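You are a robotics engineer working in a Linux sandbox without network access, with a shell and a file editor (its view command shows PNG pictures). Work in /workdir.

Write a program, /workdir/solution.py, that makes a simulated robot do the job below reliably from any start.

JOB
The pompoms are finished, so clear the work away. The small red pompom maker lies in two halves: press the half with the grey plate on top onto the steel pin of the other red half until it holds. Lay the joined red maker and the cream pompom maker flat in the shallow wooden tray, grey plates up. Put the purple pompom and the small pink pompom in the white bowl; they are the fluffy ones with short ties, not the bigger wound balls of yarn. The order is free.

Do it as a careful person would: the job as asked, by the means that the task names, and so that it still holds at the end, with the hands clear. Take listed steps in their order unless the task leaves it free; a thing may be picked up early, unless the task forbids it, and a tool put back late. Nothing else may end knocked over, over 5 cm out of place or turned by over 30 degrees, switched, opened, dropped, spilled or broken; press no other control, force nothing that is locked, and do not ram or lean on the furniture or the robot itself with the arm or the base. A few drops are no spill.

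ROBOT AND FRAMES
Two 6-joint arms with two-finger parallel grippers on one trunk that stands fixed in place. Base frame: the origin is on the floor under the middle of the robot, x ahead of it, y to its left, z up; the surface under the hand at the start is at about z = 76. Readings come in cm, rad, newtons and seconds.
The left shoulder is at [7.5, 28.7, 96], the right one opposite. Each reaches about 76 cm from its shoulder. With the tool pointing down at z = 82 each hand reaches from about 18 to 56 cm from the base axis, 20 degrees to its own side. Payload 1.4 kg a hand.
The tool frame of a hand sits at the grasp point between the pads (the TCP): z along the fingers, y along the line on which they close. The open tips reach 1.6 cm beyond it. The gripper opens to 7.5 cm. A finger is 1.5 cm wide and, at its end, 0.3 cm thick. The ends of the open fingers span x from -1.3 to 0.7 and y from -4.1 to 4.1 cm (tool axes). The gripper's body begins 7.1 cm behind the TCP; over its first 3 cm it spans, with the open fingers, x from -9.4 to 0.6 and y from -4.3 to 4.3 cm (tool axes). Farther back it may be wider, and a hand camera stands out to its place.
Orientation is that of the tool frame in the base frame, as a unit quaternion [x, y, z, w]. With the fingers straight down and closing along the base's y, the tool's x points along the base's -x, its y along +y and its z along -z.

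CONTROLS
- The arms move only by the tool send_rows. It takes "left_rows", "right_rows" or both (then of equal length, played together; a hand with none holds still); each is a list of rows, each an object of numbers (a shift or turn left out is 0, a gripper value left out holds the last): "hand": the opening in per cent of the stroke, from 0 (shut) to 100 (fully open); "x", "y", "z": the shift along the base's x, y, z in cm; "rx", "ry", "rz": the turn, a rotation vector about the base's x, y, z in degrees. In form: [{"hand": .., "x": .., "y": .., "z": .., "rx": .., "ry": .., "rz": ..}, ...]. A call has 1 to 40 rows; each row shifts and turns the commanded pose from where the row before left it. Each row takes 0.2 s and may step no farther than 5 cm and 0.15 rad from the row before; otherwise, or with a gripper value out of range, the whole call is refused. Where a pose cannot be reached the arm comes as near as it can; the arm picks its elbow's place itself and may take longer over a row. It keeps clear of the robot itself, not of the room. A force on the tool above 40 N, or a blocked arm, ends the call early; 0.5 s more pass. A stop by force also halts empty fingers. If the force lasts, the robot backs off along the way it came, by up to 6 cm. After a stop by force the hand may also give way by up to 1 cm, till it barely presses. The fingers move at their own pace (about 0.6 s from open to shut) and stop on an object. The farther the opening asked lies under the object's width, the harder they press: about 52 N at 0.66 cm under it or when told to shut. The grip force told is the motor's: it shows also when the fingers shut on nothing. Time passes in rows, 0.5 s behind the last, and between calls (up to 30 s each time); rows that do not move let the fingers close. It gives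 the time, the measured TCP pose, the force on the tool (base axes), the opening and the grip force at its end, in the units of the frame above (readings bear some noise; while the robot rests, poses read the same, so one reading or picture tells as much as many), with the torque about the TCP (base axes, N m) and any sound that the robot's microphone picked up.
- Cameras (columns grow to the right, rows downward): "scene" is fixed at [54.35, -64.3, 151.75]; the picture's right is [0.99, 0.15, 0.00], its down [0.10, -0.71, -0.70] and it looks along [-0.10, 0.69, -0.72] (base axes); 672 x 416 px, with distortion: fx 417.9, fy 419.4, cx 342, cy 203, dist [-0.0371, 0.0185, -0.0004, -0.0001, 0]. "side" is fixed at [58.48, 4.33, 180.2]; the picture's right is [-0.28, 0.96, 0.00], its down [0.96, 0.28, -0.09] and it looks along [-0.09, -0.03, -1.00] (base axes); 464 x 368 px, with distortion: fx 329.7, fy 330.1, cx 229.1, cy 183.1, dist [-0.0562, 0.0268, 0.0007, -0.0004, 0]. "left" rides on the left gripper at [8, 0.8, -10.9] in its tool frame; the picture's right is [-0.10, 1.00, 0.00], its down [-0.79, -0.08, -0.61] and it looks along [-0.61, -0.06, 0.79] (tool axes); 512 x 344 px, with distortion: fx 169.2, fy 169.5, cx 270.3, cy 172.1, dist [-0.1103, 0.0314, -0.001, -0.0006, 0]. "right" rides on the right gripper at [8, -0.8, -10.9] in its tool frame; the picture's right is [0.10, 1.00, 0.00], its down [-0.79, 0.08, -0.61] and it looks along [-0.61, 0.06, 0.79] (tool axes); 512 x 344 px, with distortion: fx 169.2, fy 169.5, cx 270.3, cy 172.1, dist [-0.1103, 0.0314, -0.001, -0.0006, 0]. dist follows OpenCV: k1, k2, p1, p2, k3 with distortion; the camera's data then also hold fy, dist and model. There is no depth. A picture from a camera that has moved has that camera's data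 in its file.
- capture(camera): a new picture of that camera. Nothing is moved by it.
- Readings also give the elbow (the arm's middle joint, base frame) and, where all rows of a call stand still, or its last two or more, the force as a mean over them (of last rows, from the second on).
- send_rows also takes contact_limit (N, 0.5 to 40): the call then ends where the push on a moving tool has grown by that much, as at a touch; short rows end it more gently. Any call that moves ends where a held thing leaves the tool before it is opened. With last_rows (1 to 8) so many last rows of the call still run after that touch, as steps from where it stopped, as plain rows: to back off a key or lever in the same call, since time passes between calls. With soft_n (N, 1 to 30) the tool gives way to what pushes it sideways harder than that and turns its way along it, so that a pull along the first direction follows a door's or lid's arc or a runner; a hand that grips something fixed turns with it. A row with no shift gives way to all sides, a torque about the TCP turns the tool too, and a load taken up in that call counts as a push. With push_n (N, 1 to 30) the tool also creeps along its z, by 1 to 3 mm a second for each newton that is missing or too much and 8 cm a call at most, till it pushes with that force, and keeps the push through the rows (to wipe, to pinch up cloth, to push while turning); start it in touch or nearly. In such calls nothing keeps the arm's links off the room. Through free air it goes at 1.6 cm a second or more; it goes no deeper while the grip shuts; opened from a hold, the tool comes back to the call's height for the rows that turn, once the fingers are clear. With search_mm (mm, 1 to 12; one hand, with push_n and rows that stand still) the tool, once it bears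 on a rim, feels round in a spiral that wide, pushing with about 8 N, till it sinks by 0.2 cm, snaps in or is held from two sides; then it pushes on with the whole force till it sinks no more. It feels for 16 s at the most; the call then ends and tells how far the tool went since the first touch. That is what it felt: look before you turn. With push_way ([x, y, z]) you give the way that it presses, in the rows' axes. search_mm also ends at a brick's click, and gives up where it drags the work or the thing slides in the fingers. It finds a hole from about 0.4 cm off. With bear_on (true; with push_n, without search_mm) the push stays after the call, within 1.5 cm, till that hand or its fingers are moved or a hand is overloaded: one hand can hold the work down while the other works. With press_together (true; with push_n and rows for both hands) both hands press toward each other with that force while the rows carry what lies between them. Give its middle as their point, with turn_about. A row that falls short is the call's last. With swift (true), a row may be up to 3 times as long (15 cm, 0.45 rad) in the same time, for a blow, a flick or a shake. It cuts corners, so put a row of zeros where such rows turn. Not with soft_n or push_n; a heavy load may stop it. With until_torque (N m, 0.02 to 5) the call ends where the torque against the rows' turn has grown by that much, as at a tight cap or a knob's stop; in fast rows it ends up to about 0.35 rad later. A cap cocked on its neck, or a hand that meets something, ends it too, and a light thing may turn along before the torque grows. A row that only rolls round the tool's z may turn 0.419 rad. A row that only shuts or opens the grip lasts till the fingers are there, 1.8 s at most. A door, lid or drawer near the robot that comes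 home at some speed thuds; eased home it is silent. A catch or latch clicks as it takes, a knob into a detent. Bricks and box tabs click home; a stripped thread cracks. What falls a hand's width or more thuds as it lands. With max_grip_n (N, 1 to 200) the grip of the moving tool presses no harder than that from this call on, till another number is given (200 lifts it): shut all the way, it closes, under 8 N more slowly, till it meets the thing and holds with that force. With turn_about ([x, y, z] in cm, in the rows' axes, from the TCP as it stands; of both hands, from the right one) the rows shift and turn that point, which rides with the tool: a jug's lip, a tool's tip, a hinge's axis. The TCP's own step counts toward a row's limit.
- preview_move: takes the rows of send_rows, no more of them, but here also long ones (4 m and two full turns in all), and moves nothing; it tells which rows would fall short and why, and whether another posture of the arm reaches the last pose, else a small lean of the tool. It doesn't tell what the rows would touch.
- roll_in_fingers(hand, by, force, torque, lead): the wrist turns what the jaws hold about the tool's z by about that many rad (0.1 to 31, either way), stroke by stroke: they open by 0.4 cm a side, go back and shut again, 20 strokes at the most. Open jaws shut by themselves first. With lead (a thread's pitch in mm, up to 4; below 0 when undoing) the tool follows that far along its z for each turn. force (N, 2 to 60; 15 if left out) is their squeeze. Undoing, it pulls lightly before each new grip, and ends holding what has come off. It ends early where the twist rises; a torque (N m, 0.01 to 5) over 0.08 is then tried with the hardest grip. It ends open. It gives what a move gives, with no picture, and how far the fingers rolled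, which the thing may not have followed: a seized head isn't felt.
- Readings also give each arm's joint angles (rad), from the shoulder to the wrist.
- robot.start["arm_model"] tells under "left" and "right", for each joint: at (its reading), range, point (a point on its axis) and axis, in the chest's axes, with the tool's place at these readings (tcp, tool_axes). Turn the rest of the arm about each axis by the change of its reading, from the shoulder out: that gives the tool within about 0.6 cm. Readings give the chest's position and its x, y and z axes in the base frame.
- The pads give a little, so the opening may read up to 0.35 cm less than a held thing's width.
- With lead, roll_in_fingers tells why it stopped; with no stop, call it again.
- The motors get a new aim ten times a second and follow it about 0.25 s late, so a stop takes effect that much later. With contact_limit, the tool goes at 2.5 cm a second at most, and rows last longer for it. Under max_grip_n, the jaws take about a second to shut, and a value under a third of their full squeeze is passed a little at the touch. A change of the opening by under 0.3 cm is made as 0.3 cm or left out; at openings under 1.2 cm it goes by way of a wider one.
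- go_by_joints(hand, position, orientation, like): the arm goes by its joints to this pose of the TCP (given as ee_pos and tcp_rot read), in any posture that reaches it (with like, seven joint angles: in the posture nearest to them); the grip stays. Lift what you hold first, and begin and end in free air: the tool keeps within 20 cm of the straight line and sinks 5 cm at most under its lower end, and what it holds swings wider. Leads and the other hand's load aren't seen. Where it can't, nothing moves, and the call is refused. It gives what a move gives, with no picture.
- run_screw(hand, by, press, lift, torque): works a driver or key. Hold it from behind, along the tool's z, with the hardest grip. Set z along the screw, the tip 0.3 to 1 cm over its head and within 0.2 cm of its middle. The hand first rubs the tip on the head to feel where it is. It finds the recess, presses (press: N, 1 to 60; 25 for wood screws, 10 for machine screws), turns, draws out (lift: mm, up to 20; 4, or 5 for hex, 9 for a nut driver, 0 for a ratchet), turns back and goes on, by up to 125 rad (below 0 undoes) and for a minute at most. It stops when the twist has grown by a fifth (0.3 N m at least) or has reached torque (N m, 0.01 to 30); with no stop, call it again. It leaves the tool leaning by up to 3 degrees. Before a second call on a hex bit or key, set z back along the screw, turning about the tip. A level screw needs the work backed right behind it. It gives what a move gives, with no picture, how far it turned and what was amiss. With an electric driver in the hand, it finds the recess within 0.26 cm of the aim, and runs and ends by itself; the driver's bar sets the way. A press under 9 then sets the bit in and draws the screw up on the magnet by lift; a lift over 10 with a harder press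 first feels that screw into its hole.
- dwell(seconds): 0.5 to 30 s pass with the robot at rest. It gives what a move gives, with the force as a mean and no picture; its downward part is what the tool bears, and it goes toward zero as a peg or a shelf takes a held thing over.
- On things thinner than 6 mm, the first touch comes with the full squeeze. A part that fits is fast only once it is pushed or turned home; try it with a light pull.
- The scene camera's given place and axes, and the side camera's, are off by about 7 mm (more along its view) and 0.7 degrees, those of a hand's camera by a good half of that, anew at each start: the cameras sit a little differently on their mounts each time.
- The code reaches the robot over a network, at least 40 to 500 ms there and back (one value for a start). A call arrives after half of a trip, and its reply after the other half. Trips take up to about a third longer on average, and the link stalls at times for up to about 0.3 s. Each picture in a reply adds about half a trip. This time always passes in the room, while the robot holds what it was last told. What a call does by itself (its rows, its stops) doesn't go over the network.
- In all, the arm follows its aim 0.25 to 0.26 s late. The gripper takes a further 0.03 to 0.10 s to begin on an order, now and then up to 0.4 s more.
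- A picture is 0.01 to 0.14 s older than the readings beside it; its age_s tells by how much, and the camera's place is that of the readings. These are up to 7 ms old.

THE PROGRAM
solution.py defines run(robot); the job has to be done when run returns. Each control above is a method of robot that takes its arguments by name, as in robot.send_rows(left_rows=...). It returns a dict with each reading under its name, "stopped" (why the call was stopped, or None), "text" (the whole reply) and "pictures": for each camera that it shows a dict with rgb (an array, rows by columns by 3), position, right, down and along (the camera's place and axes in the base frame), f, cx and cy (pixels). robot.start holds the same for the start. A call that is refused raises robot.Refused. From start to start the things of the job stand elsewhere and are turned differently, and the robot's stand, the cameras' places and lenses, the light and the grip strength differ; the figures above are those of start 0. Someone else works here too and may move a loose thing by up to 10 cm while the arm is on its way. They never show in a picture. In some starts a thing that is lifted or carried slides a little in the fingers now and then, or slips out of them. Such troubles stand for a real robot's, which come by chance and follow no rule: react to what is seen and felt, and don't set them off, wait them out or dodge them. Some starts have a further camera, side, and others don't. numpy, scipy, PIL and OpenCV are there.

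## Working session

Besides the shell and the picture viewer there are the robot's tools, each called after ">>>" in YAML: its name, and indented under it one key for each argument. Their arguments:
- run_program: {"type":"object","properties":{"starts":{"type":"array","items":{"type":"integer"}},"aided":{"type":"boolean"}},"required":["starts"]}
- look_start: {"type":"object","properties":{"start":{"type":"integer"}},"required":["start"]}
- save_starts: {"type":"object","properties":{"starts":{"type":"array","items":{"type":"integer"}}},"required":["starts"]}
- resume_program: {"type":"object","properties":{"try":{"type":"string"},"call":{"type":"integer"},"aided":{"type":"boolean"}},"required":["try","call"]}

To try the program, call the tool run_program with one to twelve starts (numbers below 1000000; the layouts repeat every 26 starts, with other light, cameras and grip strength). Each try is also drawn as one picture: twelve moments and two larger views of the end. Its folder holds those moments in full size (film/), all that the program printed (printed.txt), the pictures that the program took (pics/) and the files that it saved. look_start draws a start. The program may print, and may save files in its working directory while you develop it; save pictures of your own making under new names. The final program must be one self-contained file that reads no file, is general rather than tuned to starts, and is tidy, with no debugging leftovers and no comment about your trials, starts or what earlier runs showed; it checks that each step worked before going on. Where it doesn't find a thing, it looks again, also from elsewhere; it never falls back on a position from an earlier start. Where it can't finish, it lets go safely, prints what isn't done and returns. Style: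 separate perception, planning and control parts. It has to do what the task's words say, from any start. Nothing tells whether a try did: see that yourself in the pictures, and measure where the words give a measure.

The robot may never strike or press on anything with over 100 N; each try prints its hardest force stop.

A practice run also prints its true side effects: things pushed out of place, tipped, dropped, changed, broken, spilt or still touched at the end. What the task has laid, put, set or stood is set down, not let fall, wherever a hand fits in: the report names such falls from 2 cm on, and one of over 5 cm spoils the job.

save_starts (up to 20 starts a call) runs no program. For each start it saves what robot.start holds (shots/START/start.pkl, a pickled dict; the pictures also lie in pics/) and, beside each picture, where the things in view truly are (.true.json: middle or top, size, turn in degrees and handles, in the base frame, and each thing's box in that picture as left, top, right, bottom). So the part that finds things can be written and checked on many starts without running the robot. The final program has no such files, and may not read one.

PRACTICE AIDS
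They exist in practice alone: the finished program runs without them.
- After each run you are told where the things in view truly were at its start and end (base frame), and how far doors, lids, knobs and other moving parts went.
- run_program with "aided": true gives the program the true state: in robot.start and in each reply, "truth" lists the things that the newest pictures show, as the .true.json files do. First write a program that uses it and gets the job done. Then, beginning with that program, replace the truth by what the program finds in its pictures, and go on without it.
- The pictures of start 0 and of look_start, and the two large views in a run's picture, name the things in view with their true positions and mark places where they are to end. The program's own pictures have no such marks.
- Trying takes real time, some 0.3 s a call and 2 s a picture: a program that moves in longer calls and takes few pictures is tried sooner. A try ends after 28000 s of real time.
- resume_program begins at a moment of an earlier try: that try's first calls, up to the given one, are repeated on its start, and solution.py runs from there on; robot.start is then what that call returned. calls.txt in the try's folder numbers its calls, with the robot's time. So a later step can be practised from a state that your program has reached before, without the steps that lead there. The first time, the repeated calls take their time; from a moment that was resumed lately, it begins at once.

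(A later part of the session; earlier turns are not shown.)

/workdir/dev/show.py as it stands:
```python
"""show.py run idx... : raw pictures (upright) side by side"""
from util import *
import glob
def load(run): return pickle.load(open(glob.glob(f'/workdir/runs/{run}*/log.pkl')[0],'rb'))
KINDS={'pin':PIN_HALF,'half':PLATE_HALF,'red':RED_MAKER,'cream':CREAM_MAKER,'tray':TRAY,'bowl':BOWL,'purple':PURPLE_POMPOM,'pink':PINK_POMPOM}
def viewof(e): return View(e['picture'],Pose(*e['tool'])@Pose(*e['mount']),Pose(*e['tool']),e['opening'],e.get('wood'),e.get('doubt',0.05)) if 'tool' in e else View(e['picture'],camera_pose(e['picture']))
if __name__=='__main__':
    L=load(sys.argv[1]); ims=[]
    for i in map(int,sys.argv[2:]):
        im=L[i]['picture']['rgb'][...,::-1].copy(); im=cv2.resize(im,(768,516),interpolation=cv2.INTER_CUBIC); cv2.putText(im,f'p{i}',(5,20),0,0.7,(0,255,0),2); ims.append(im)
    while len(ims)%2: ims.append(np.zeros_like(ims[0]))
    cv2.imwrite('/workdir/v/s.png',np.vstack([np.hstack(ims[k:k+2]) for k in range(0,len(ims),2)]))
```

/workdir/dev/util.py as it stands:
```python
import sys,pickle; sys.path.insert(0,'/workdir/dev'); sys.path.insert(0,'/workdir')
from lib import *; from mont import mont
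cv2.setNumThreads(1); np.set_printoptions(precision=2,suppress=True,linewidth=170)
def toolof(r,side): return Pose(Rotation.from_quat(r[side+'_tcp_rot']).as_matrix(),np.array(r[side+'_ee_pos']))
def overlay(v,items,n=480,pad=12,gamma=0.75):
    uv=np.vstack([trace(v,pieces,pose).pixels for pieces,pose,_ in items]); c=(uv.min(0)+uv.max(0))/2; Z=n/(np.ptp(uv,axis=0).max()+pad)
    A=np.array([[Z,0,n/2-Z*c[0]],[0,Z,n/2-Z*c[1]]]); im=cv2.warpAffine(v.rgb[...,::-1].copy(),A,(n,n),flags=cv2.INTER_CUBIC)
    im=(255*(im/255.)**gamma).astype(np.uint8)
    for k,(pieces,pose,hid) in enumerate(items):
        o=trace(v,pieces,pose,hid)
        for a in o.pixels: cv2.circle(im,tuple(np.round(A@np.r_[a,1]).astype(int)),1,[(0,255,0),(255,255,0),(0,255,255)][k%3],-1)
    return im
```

View /workdir/v/s.png

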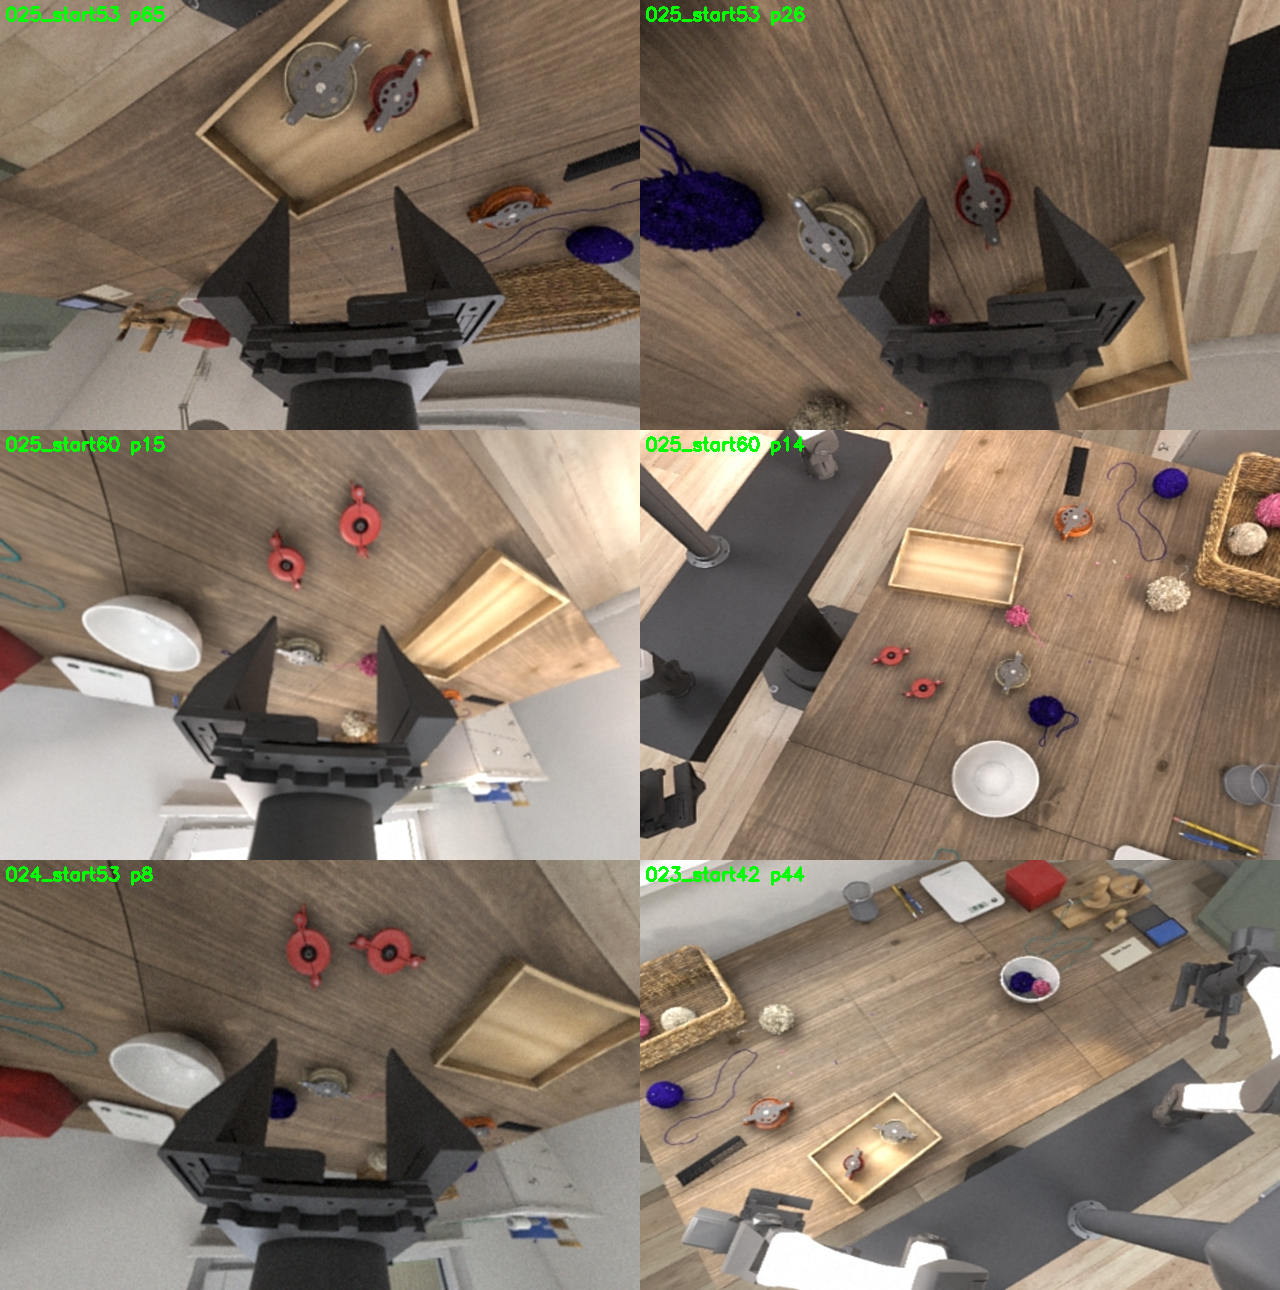

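```bash
cd /workdir/dev; python3 - <<'EOF'
from show import *
for run in ['025_start80','022_start28','020_start28']:
    L=load(run); last=None
    for i,e in enumerate(L):
        t=e['truth'].get('tray')
        if t and (last is None or t['centre']!=last): print(run,i,e['call'],e['camera'],t['centre'],t['yaw'],e.get('load')); last=t['centre']
EOF
cd ..; grep -v TEXT runs/025_start80/trace.txt | cut -c1-170 | sed -n '22,100p' | grep -v SURVEY
```

```text
025_start80 6 29 right [32.1, 7.7, 77.5] -10.0 half
025_start80 27 184 right [31.9, 7.7, 77.5] -10.0 None
025_start80 36 243 right [31.9, 7.8, 77.5] -10.0 None
025_start80 60 443 right [30.5, 5.6, 77.5] -19.0 pink
022_start28 5 33 right [32.1, 7.7, 77.5] -10.0 half
020_start28 6 30 right [32.1, 7.7, 77.5] -10.0 half
   FAULT believed elsewhere: tray [-9.9  0.7  0. ]
   #76 p11 see tray 0.81 s0.7 [32.4   7.24 75.93] d [ 8.5 -1.1 -0.1] tilt [ 0.4 -0.4] err [ 0.3 -0.5]
   #78 p12 see tray 0.85 s0.6 [32.45  7.15 76.07] d [ 0.  -0.1  0.1] tilt [-0.6 -0.2] err [ 0.3 -0.5]
   #78 place [26.53  8.11 76.47] cost 0.0 lean 1
   #95 lowered, borne True off [-0.01  0.25  1.3 ] lag 2.1
   #103 p14 see tray 0.85 s0.9 [32.    6.79 75.97] d [-0.5 -0.4 -0.1] tilt [2.6 1.6] err [-0.1 -0.9]
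   #103 p14 see red 0.80 s1.0 [25.92  7.87 76.15] d [-0.  0. -0.] tilt [0.4 0.1] err [-0.2 -1.1]
   #103 CHECK ['red'] True
ERRAND cream ('cream', 'direct')
   #109 p17 see cream 0.62 s1.0 [52.11 -3.47 75.58] d [-0.5  0.2 -0.2] tilt [0.8 0.3] err [0.1 0.5]
   #109 grasp right lean 28 az 81
   #113 p18 see cream 0.58 s1.0 [52.1  -3.56 75.64] d [-0.  -0.1  0.1] tilt [0.4 0. ] err [0.1 0.4]
   #135 lowered, borne True off [-0.11  0.03  0.09] lag 2.1
   #137 shut w 6.49 F 56.4
   #140 p19 hold cream [ 0.35 -0.04  1.96] d [-0.02  0.2  -0.09] turn [-0.4 -0.8  0.1]
   FAULT let fall: cream after 5/17 rows at [46.76, -0.22, 83.51]
   #143 SETBACK the right arm was stopped: the held thing left the tool
   #144 SETBACK the cream maker is not in the hand
   #152 GO [24.09, -46.29, 98.87] [24.12, -46.28, 98.87] None
ERRAND cream ('cream', 'direct')
   #157 p23 see cream 0.77 s1.0 [46.94 -1.54 76.12] d [-0.3 -1.3  0.1] tilt [-0.8 -0.5] err [-0.4 -1.2]
   #157 p23 nb  tray [31.53  6.09 76.04] d [-0.6 -1.5  0.3] err [-0.6 -1.6]
   #157 grasp left lean 20 az -97
   #162 p24 see cream 0.70 s1.0 [46.88 -1.51 76.19] d [-0.1  0.   0.1] tilt [-0.2 -0.2] err [-0.4 -1.2]
   #170 lowered, borne True off [-0.1   0.03  3.  ] lag 2.2
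   #172 shut w 4.55 F 56.4
   #172 SETBACK the fingers have missed the cream maker
ERRAND cream ('cream', 'direct')
   #184 p27 see cream 0.56 s1.0 [47.38 -0.1  75.81] d [ 0.5  1.4 -0.4] tilt [0.4 0.5] err [0.1 0.2]
   #184 grasp right lean 20 az 82
   #190 p28 see cream 0.54 s1.0 [47.51 -0.2  75.72] d [ 0.1 -0.1 -0.1] tilt [ 0.3 -0. ] err [0.2 0.1]
   #198 lowered, borne True off [-0.19  0.03  3.1 ] lag 2.3
   #200 shut w 4.55 F 56.3
   #200 SETBACK the fingers have missed the cream maker
ERRAND cream ('cream', 'direct')
   #212 p31 see cream 0.64 s1.0 [47.03 -0.91 76.15] d [-0.5 -0.7  0.4] tilt [0.2 0.7] err [ 0.  -0.6]
   #217 p32 see cream 0.63 s1.0 [47.15  0.18 75.57] d [ 0.1  1.1 -0.6] tilt [0.3 0.2] err [0.2 0.5]
   #217 grasp right lean 41 az 82
   #222 p33 see cream 0.56 s1.0 [47.21  0.12 75.55] d [ 0.1 -0.1 -0. ] tilt [-0.5  0. ] err [0.2 0.4]
   #229 lowered, borne True off [0.22 0.41 3.04] lag 2.2
   #231 shut w 0.0 F 39.9
   #231 SETBACK the fingers have missed the cream maker
ERRAND cream ('cream', 'direct')
   #243 p36 see cream 0.56 s1.0 [46.08 -5.54 75.78] d [ 0.3  0.5 -0.2] tilt [1.2 0. ] err [0.1 0.3]
   #243 grasp right lean 20 az -258
   #247 p37 see cream 0.53 s1.0 [46.08 -5.72 75.73] d [-0.  -0.2 -0. ] tilt [-0.8 -0.4] err [0.1 0.1]
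   #275 lowered, borne True off [ 0.03 -0.    0.08] lag 2.1
   #277 shut w 6.49 F 56.0
   #279 p38 hold cream [0.02 0.02 2.1 ] d [-0.16  0.06  0.04] turn [-0.3 -0.2 -0.7]
   #281 p39 see tray 0.79 s0.7 [32.09  7.57 75.94] d [ 0.2  0.2 -0. ] tilt [-0.5 -0. ] err [ 0.2 -0.2]
   #281 place [38.    6.54 76.34] cost 0.4 lean 20
   #298 lowered, borne True off [0.01 0.06 1.41] lag 2.1
   #305 p41 see tray 0.83 s0.8 [31.8   6.86 75.99] d [-0.3 -0.7  0.1] tilt [0.9 0.3] err [-0.1 -0.9]
   #305 p41 see cream 0.64 s1.0 [37.97  5.6  75.8 ] d [ 0. -0. -0.] tilt [0.2 0.3] err [ 0.3 -1. ]
   #305 CHECK ['cream'] True
ERRAND purple ('purple', 'direct')
   #311 p44 see purple 0.98 s1.0 [ 60.84 -10.29  76.  ] d [ 0.5 -0.2 -0.4] tilt [-0.2 -0.3] err [-0.1 -0.1]
   #311 grasp right lean 35 az 15
   #315 p45 see purple 0.97 s1.0 [ 60.96 -10.21  75.77] d [ 0.1  0.1 -0.2] tilt [ 0.1 -0.3] err [ 0.1 -0. ]
   #335 shut w 1.94 F 5.4
   FAULT let fall: purple after 6/20 rows at [59.95, -14.08, 85.87]
   #341 SETBACK the right arm was stopped: the held thing left the tool
   #342 SETBACK the purple pompom is not in the hand
   #351 GO [23.91, -46.72, 98.9] [23.91, -46.74, 98.9] None
ERRAND purple ('purple', 'direct')
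   #356 p50 see purple 0.97 s1.0 [ 59.92 -13.54  76.04] d [0.1 0.2 0. ] tilt [ 0.4 -0.1] err [-0.1  0.1]
   #356 grasp right lean 35 az -15
   #359 p51 see purple 0.96 s1.0 [ 60.02 -13.56  75.88] d [ 0.1 -0.  -0.2] tilt [-0.3 -0.3] err [0. 0.]
   #382 shut w 1.96 F 5.5
   #387 p53 see bowl 0.92 s0.8 [ 57.75 -28.14  75.46] d [-0.2  0.2  0.1] tilt [0.5 0.2] err [0.4 0.1]
   #387 place [ 59.95 -28.14  77.47] cost 7.2 lean 28
   #396 lowered, borne False off [-0.13 -0.07 -0.39] lag 0.6
```

```bash
cd /workdir && wc -l src/*.py && cat dev/build.sh && ls runs | tail -20
```

```text
   93 src/a_geometry.py
  213 src/b_shapes.py
  672 src/c_perception.py
  450 src/d_planning.py
  203 src/e_control.py
  358 src/f_job.py
 1989 total
#!/bin/bash
# build.sh [extra files]: solution.py = sources + extras
cd /workdir
cat src/[a-z]_*.py > dev/lib.py
cat dev/lib.py "$@" > solution.py
023_start44
023_start45
023_start46
023_start47
023_start48
023_start49
023_start50
023_start51
024_start52
024_start53
024_start54
024_start55
024_start56
024_start57
025_start53
025_start58
025_start59
025_start60
025_start61
025_start80
```

```bash
cd /workdir && cat src/f_job.py
```

```text
# ========================================================================================================= the job

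MAKER_GRIP, POMPOM_GRIP, PRESS = 60.0, 8.0, 34.0
MOST_ATTEMPTS = 9
PIN_AIMS = [(0.0, 0.0), (0.0, 0.0), (0.2, 0.0), (-0.2, 0.0), (0.0, 0.2), (0.0, -0.2)]


def is_near(pose, other):
    return length(pose.pos - other.pos) < 3.0 and length(rotation_vector(pose.rot @ other.rot.T)) < 0.3


class Job:
    def __init__(self, robot):
        self.robot = robot
        self.arms = {side: Arm(robot, side) for side in SIDES}
        self.reaches = {side: arm.reach for side, arm in self.arms.items()}
        self.cameras = [name for name in ("scene", "side") if name in robot.start["pictures"]]
        self.scene = Scene([reach.base for reach in self.reaches.values()])
        self.world = self.scene.world
        self.attempts = Counter()
        self.grasp, self.shunned = None, []

    def use(self, side):
        """The arm of this side, with the other one out of its way."""
        for other in SIDES:
            if other != side:
                self.arms[other].park(self.world)
        return self.arms.get(side)

    # ---- looking

    def survey(self, needed):
        """Look over the table with the arms out of the way; seek with the hands what is needed and does not show."""
        self.use(None)
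        missing = self.scene.survey({name: self.robot.capture(camera=name)["pictures"][name] for name in self.cameras})
        for kind in needed:
            if kind in missing:
                self.seek(kind)

    def visit(self, place):
        side, tool = plan_look(self.reaches, self.world, place)
        arm = self.use(side)
        arm.travel(tool, self.world)
        return arm

    def seek(self, kind):
        """Look for a thing in its home, where it last was, and then all over the table."""
        if kind in HOMES and self.check(kind):
            return
        for place in ([self.world[kind].pos] if kind in self.world else []) + LOOKOUTS:
            if self.scene.discover(self.visit(place).look(), kind):
                return
        if kind is PIN_HALF:
            self.scene.merge_halves(self.world[PLATE_HALF], joined=False)
            raise Setback("the pin half can only lie under the other one")
        if kind is RED_MAKER:
            self.scene.part_halves(self.world[kind])
        raise Setback(f"the {kind.name} is not to be seen")

    def watch(self, arm):
        """A picture from the hand, in which any load is checked, and the parts of it that the load hides."""
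        view, kind = arm.look(), arm.load
        if not kind:
            return view, ()
        if not arm.grips(kind):
            raise Setback(f"the {kind.name} is not in the hand")
        if kind.form == "maker":
            arm.hold = find_hold(view, kind, arm.hold)
        return view, cover(view, kind, arm.load_pose)

    def sight(self, arm, kind):
        """Find the thing from close by, level the hand by it, and correct the places of its neighbours."""
        view, hidden = self.watch(arm)
        sighting = self.scene.sight(view, kind, hidden)
        if sighting is None:
            return None
        if is_half_only(kind, sighting.pose, TABLE_Z):
            self.scene.part_halves(sighting.pose.shifted(JOINED_LIFT * UP))
            raise Setback("the red halves have come apart")
        self.scene.correct(kind, sighting.pose)
        if kind.form != "pompom":
            view.level(sighting.turn)
            arm.level(sighting.turn)
        self.scene.sight_neighbours(view, (kind, arm.load), hidden)
        return view

    def inspect(self, arm, kind):
        """The view in which the hand has found the thing; if need be, from a step back."""
        view, spot = self.sight(arm, kind), arm.pose
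        if view is None:
            arm.travel(spot.shifted(3.0 * UP - 7.0 * arm.forward), self.world)
            view = self.sight(arm, kind)
            if view is None:
                self.scene.doubt(kind)
                raise Setback(f"the {kind.name} is not where it was seen")
            arm.travel(spot, self.world)
        return view

    def check(self, *kinds):
        """Look down into the home of these things, and tell whether they all lie there as they should."""
        home = HOMES[kinds[0]]
        view = self.inspect(self.visit(self.world[home].pos), home)
        for kind in kinds:
            self.scene.take_stock(view, kind)
        if any(kind not in self.scene.things for kind in kinds):
            raise Setback("the red halves have come apart")
        return all(kind in self.scene.stowed for kind in kinds)

    # ---- taking and putting

    def hover_over(self, errand):
        """Bring a hand over the thing, planning anew after each close look till it is where the plan wants it."""
        kind, arm = errand.kind, None
        for _ in range(5):
            transfer = errand.plan(self.reaches, self.world, self.shunned, arm and arm.pose.shifted(-HOVER * UP))
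            if transfer.side is None:
                break
            self.grasp = self.world[kind] @ transfer.hold
            hover = self.grasp.shifted(HOVER * UP)
            if arm is self.arms[transfer.side] and is_near(arm.pose, hover):
                return arm, transfer.hold
            arm = self.use(transfer.side)
            arm.open()
            arm.travel(hover, self.world)
            self.inspect(arm, kind)
        raise Setback(f"there is no good way to take the {kind.name}")

    def close_in(self, errand):
        """Bring an open hand close over the thing, and give the arm and the pose to which it has to sink."""
        kind = errand.kind
        arm, hold = self.hover_over(errand)
        for _ in range(3):
            expected = self.world[kind]
            arm.approach((expected @ hold).shifted((2 * kind.grip_height + 0.5) * UP), leeway=0.5)
            self.inspect(arm, kind)
            if apart(self.world[kind], expected) > 1.8 or abs(wrap(self.world[kind].yaw - expected.yaw)) > 0.3:
                raise Setback(f"the {kind.name} has moved")
            if apart(self.world[kind], expected) < 0.3:
                break
        grasp = self.world[kind] @ hold
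        arm.approach(grasp.shifted((arm.pose.pos[2] - grasp.pos[2]) * UP), tolerance=0.2)
        return arm, grasp

    def take(self, errand):
        kind = errand.kind
        arm, grasp = self.close_in(errand)
        if arm.lower(grasp):
            arm.relax()
        arm.shut(MAKER_GRIP if kind.form == "maker" else POMPOM_GRIP)
        if not arm.grips(kind):
            raise Setback(f"the fingers have missed the {kind.name}")
        arm.load, arm.hold = kind, self.world[kind].inverse() @ arm.pose
        arm.rise(2.3)
        self.watch(arm)
        return arm

    def carry(self, arm, errand):
        """Bring the load over its berth, planning anew after each close look, and give the placement."""
        for visit in range(5):
            berths = errand.berths(self.world)
            placement = plan_placement(arm.reach, self.world, arm.load, arm.hold, berths, arm.pose if visit else None)
            if placement.tool is None:
                break
            top = self.world[berths.host](berths.host.height * UP)[2] if berths.host else TABLE_Z
            hover = placement.tool.shifted((top + 1.8 - placement.berth.pos[2]) * UP)
            if berths.host is PIN_HALF:
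                hover = hover.shifted(3.5 * np.cross(hover.rot[:, 1], UP))
            if visit and is_near(arm.pose, hover):
                return placement
            arm.travel(hover, self.world)
            if berths.host:
                self.inspect(arm, berths.host)
            else:
                self.watch(arm)
        raise Setback(f"there is no good way to put the {arm.load.name} down")

    def let_go(self, arm):
        kind, pose = arm.load, arm.load_pose
        self.scene.place(kind, Pose.flat(*(pose(kind.middle) - kind.middle), pose.yaw))
        arm.relax()
        arm.open(loose_opening(kind))
        arm.rise(HOVER)
        arm.open()

    def put(self, arm, errand):
        """Set the load down in its berth. A maker is lowered till it is borne, and not left on anything higher."""
        for _ in range(3):
            berth = self.carry(arm, errand)
            tool, hold = berth.tool, arm.hold
            above = tool.shifted((arm.pose.pos[2] - tool.pos[2]) * UP)
            arm.approach(above, tolerance=0.35)
            arm.lower(tool.shifted(1.5 * UP), step=0.8)
            if errand.kind.form == "maker":
                self.watch(arm)
                tool = tool @ hold.inverse() @ arm.hold
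            arm.lower(tool.shifted(-1.5 * (errand.kind.form == "maker") * UP))
            if errand.taker or arm.pose.pos[2] < tool.pos[2] + (1.2 if errand.kind.form == "maker" else 2.5):
                return self.let_go(arm)
            arm.rise(above.pos[2] - arm.pose.pos[2])
        raise Setback(f"something is in the way of the {errand.kind.name}")

    # ---- joining

    def measure_join(self, arm, aim=(0.0, 0.0)):
        """How far the held half is off its aim, which is given from the pin of the half beneath it."""
        match = find_beneath(self.watch(arm)[0], self.world[PIN_HALF], arm.load_pose)
        if match.score < 0.3:
            raise Setback("the pin half does not show under the hand")
        self.world[PIN_HALF] = Pose.flat(*match.pose.pos, match.pose.yaw)
        return apart(self.world[PIN_HALF] @ Pose.flat(*aim, 0), arm.load_pose)

    def over_pin(self, arm, aim, height):
        """The tool pose that has the held half in line with the pin half, so high above it."""
        pin = self.world[PIN_HALF]
        yaw = np.pi * round(wrap(arm.load_pose.yaw - pin.yaw) / np.pi)
        return pin @ Pose.flat(*aim, height, yaw) @ arm.hold

    def thread(self, arm):
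        """Lower the held half on to the pin till that has gone in. Where it stays on the tip or beside it, aim anew."""
        arm.approach(self.over_pin(arm, PIN_AIMS[0], PIN_TOP + 1.7), tolerance=0.2, leeway=0.5)
        for aim in PIN_AIMS:
            arm.lower(self.over_pin(arm, aim, PIN_TOP + 0.5))
            arm.approach(self.over_pin(arm, aim, PIN_TOP + 0.5), tolerance=0.2, leeway=0.3)
            for _ in range(5):
                if self.measure_join(arm, aim) < 0.12:
                    break
                arm.approach(self.over_pin(arm, aim, PIN_TOP + 0.5), tolerance=0.08, leeway=0.3)
            arm.lower(self.over_pin(arm, aim, 0.0), step=0.2)
            lift = arm.load_pose.pos[2] - self.world[PIN_HALF].pos[2]
            if lift < JOINED_LIFT + 0.25 and self.measure_join(arm) < 0.45:
                return
            arm.rise(PIN_TOP + 0.7 - lift)
        raise Setback("the pin does not go in")

    def join(self, arm, errand):
        """Press the held half on to the pin, and lift both if they snap together. Else leave them, to be pressed."""
        self.carry(arm, errand)
        arm.heard_snap = False
        self.thread(arm)
        arm.press_down(PRESS)
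        pin = self.world[PIN_HALF]
        arm.load, arm.hold = RED_MAKER, Pose.flat(0, 0, JOINED_LIFT) @ arm.hold
        self.scene.merge_halves(pin, joined=arm.heard_snap)
        if not self.scene.joined:
            self.let_go(arm)
            raise Setback("the halves have not snapped together")
        arm.rise(2.5)
        arm.approach(arm.pose.shifted(3.5 * arm.forward), tolerance=0.5, leeway=0.6)
        if is_left_behind(self.watch(arm)[0], pin, arm.load_pose):
            arm.load, arm.hold = PLATE_HALF, Pose.flat(0, 0, -JOINED_LIFT) @ arm.hold
            self.scene.part_halves(arm.load_pose)
            self.scene.place(PIN_HALF, pin)
            raise Setback("the halves do not hold together")

    def press_home(self):
        """Press on the upper half's plate with the shut fingertips. If twice nothing snaps, it was home already."""
        arm, touch = self.close_in(Press())
        arm.shut(MAKER_GRIP)
        arm.heard_snap = False
        if not arm.lower(touch.shifted(-1.2 * UP)):
            raise Setback("the fingertips have missed the plate")
        arm.press_down(PRESS)
        self.attempts[Press] += 1
        self.scene.joined = arm.heard_snap or self.attempts[Press] > 1
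        arm.rise(HOVER)
        arm.open()

    # ---- the whole

    def choose(self, kind):
        """The next errand for this thing. Where there seems to be none, look closely and think again."""
        for _ in range(2):
            errand = choose_errand(self.reaches, self.world, kind, self.scene.bareness, self.shunned)
            if errand:
                return errand
            self.inspect(self.visit(self.world[kind].pos), kind)
        raise Setback(f"the {kind.name} is out of reach")

    def advance(self, kind):
        """Take one thing a step on: to its goal, or to where that can be reached from."""
        self.survey([TRAY, PLATE_HALF, PIN_HALF] if kind is PLATE_HALF else [HOMES[kind], kind])
        if kind is RED_MAKER and not self.scene.joined:
            return self.press_home()
        if kind in self.scene.stowed or self.scene.seems_home(kind) and self.check(kind):
            return
        errand = self.choose(kind)
        arm = self.take(errand)
        if errand.kind is PLATE_HALF and not errand.taker:
            self.join(arm, errand)
            errand = choose_onward(self.reaches, arm.side, self.world, RED_MAKER, arm.hold, self.scene.bareness)
        self.put(arm, errand)
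        if not errand.taker and not self.check(errand.kind):
            raise Setback(f"the {errand.kind.name} does not lie in the {HOMES[errand.kind].name}")

    def recover(self, arm):
        """Set down what the hand still holds, and lift it clear."""
        with suppress(Setback):
            if arm.load:
                self.watch(arm)
                self.put(arm, Errand(arm.load, arm.reach, self.scene.bareness))
        with suppress(Setback):
            if arm.load and arm.opening > EMPTY_OPENING:
                arm.lower(arm.pose.shifted((TABLE_Z - 1.0 - arm.load_pose.pos[2]) * UP), step=0.6)
            if arm.load:
                self.let_go(arm)
        with suppress(Setback):
            arm.relax()
            if arm.pose.pos[2] < TABLE_Z + HOVER:
                arm.open(min(FULL_OPENING, arm.opening + 2.0))
                arm.rise(HOVER)
            arm.open()

    def attempt(self, step, *arguments):
        """Run a step. After a setback, free the hands and shun the grasp that led to it."""
        self.grasp = None
        try:
            step(*arguments)
        except Setback as setback:
            print(f"Looking again: {setback}.")
            self.shunned += [self.grasp] if self.grasp else []
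            for arm in self.arms.values():
                self.recover(arm)

    def review(self):
        """Look whether all that was put away still lies there."""
        self.survey([])
        for home in (TRAY, BOWL):
            if self.scene.contents(home):
                self.check(*self.scene.contents(home))

    def open_tasks(self):
        return [kind for kind in self.scene.loose if kind is not PIN_HALF and self.attempts[kind] < MOST_ATTEMPTS]

    def work(self):
        while self.open_tasks():
            kind = self.open_tasks()[0]
            self.attempts[kind] += 1
            self.attempt(self.advance, kind)
            if not self.open_tasks():
                self.attempt(self.review)
        self.attempt(self.use, None)

    def report(self):
        for kind in self.scene.loose:
            if kind is PLATE_HALF:
                print("Not done: the red halves are not joined and not in the tray.")
            elif kind in HOMES:
                print(f"Not done: the {kind.name} is not in the {HOMES[kind].name}.")
        if not self.scene.loose:
            print("Done: both makers lie in the tray and both pompoms in the bowl.")


def run(robot):
    job = Job(robot)
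    job.work()
    job.report()
```

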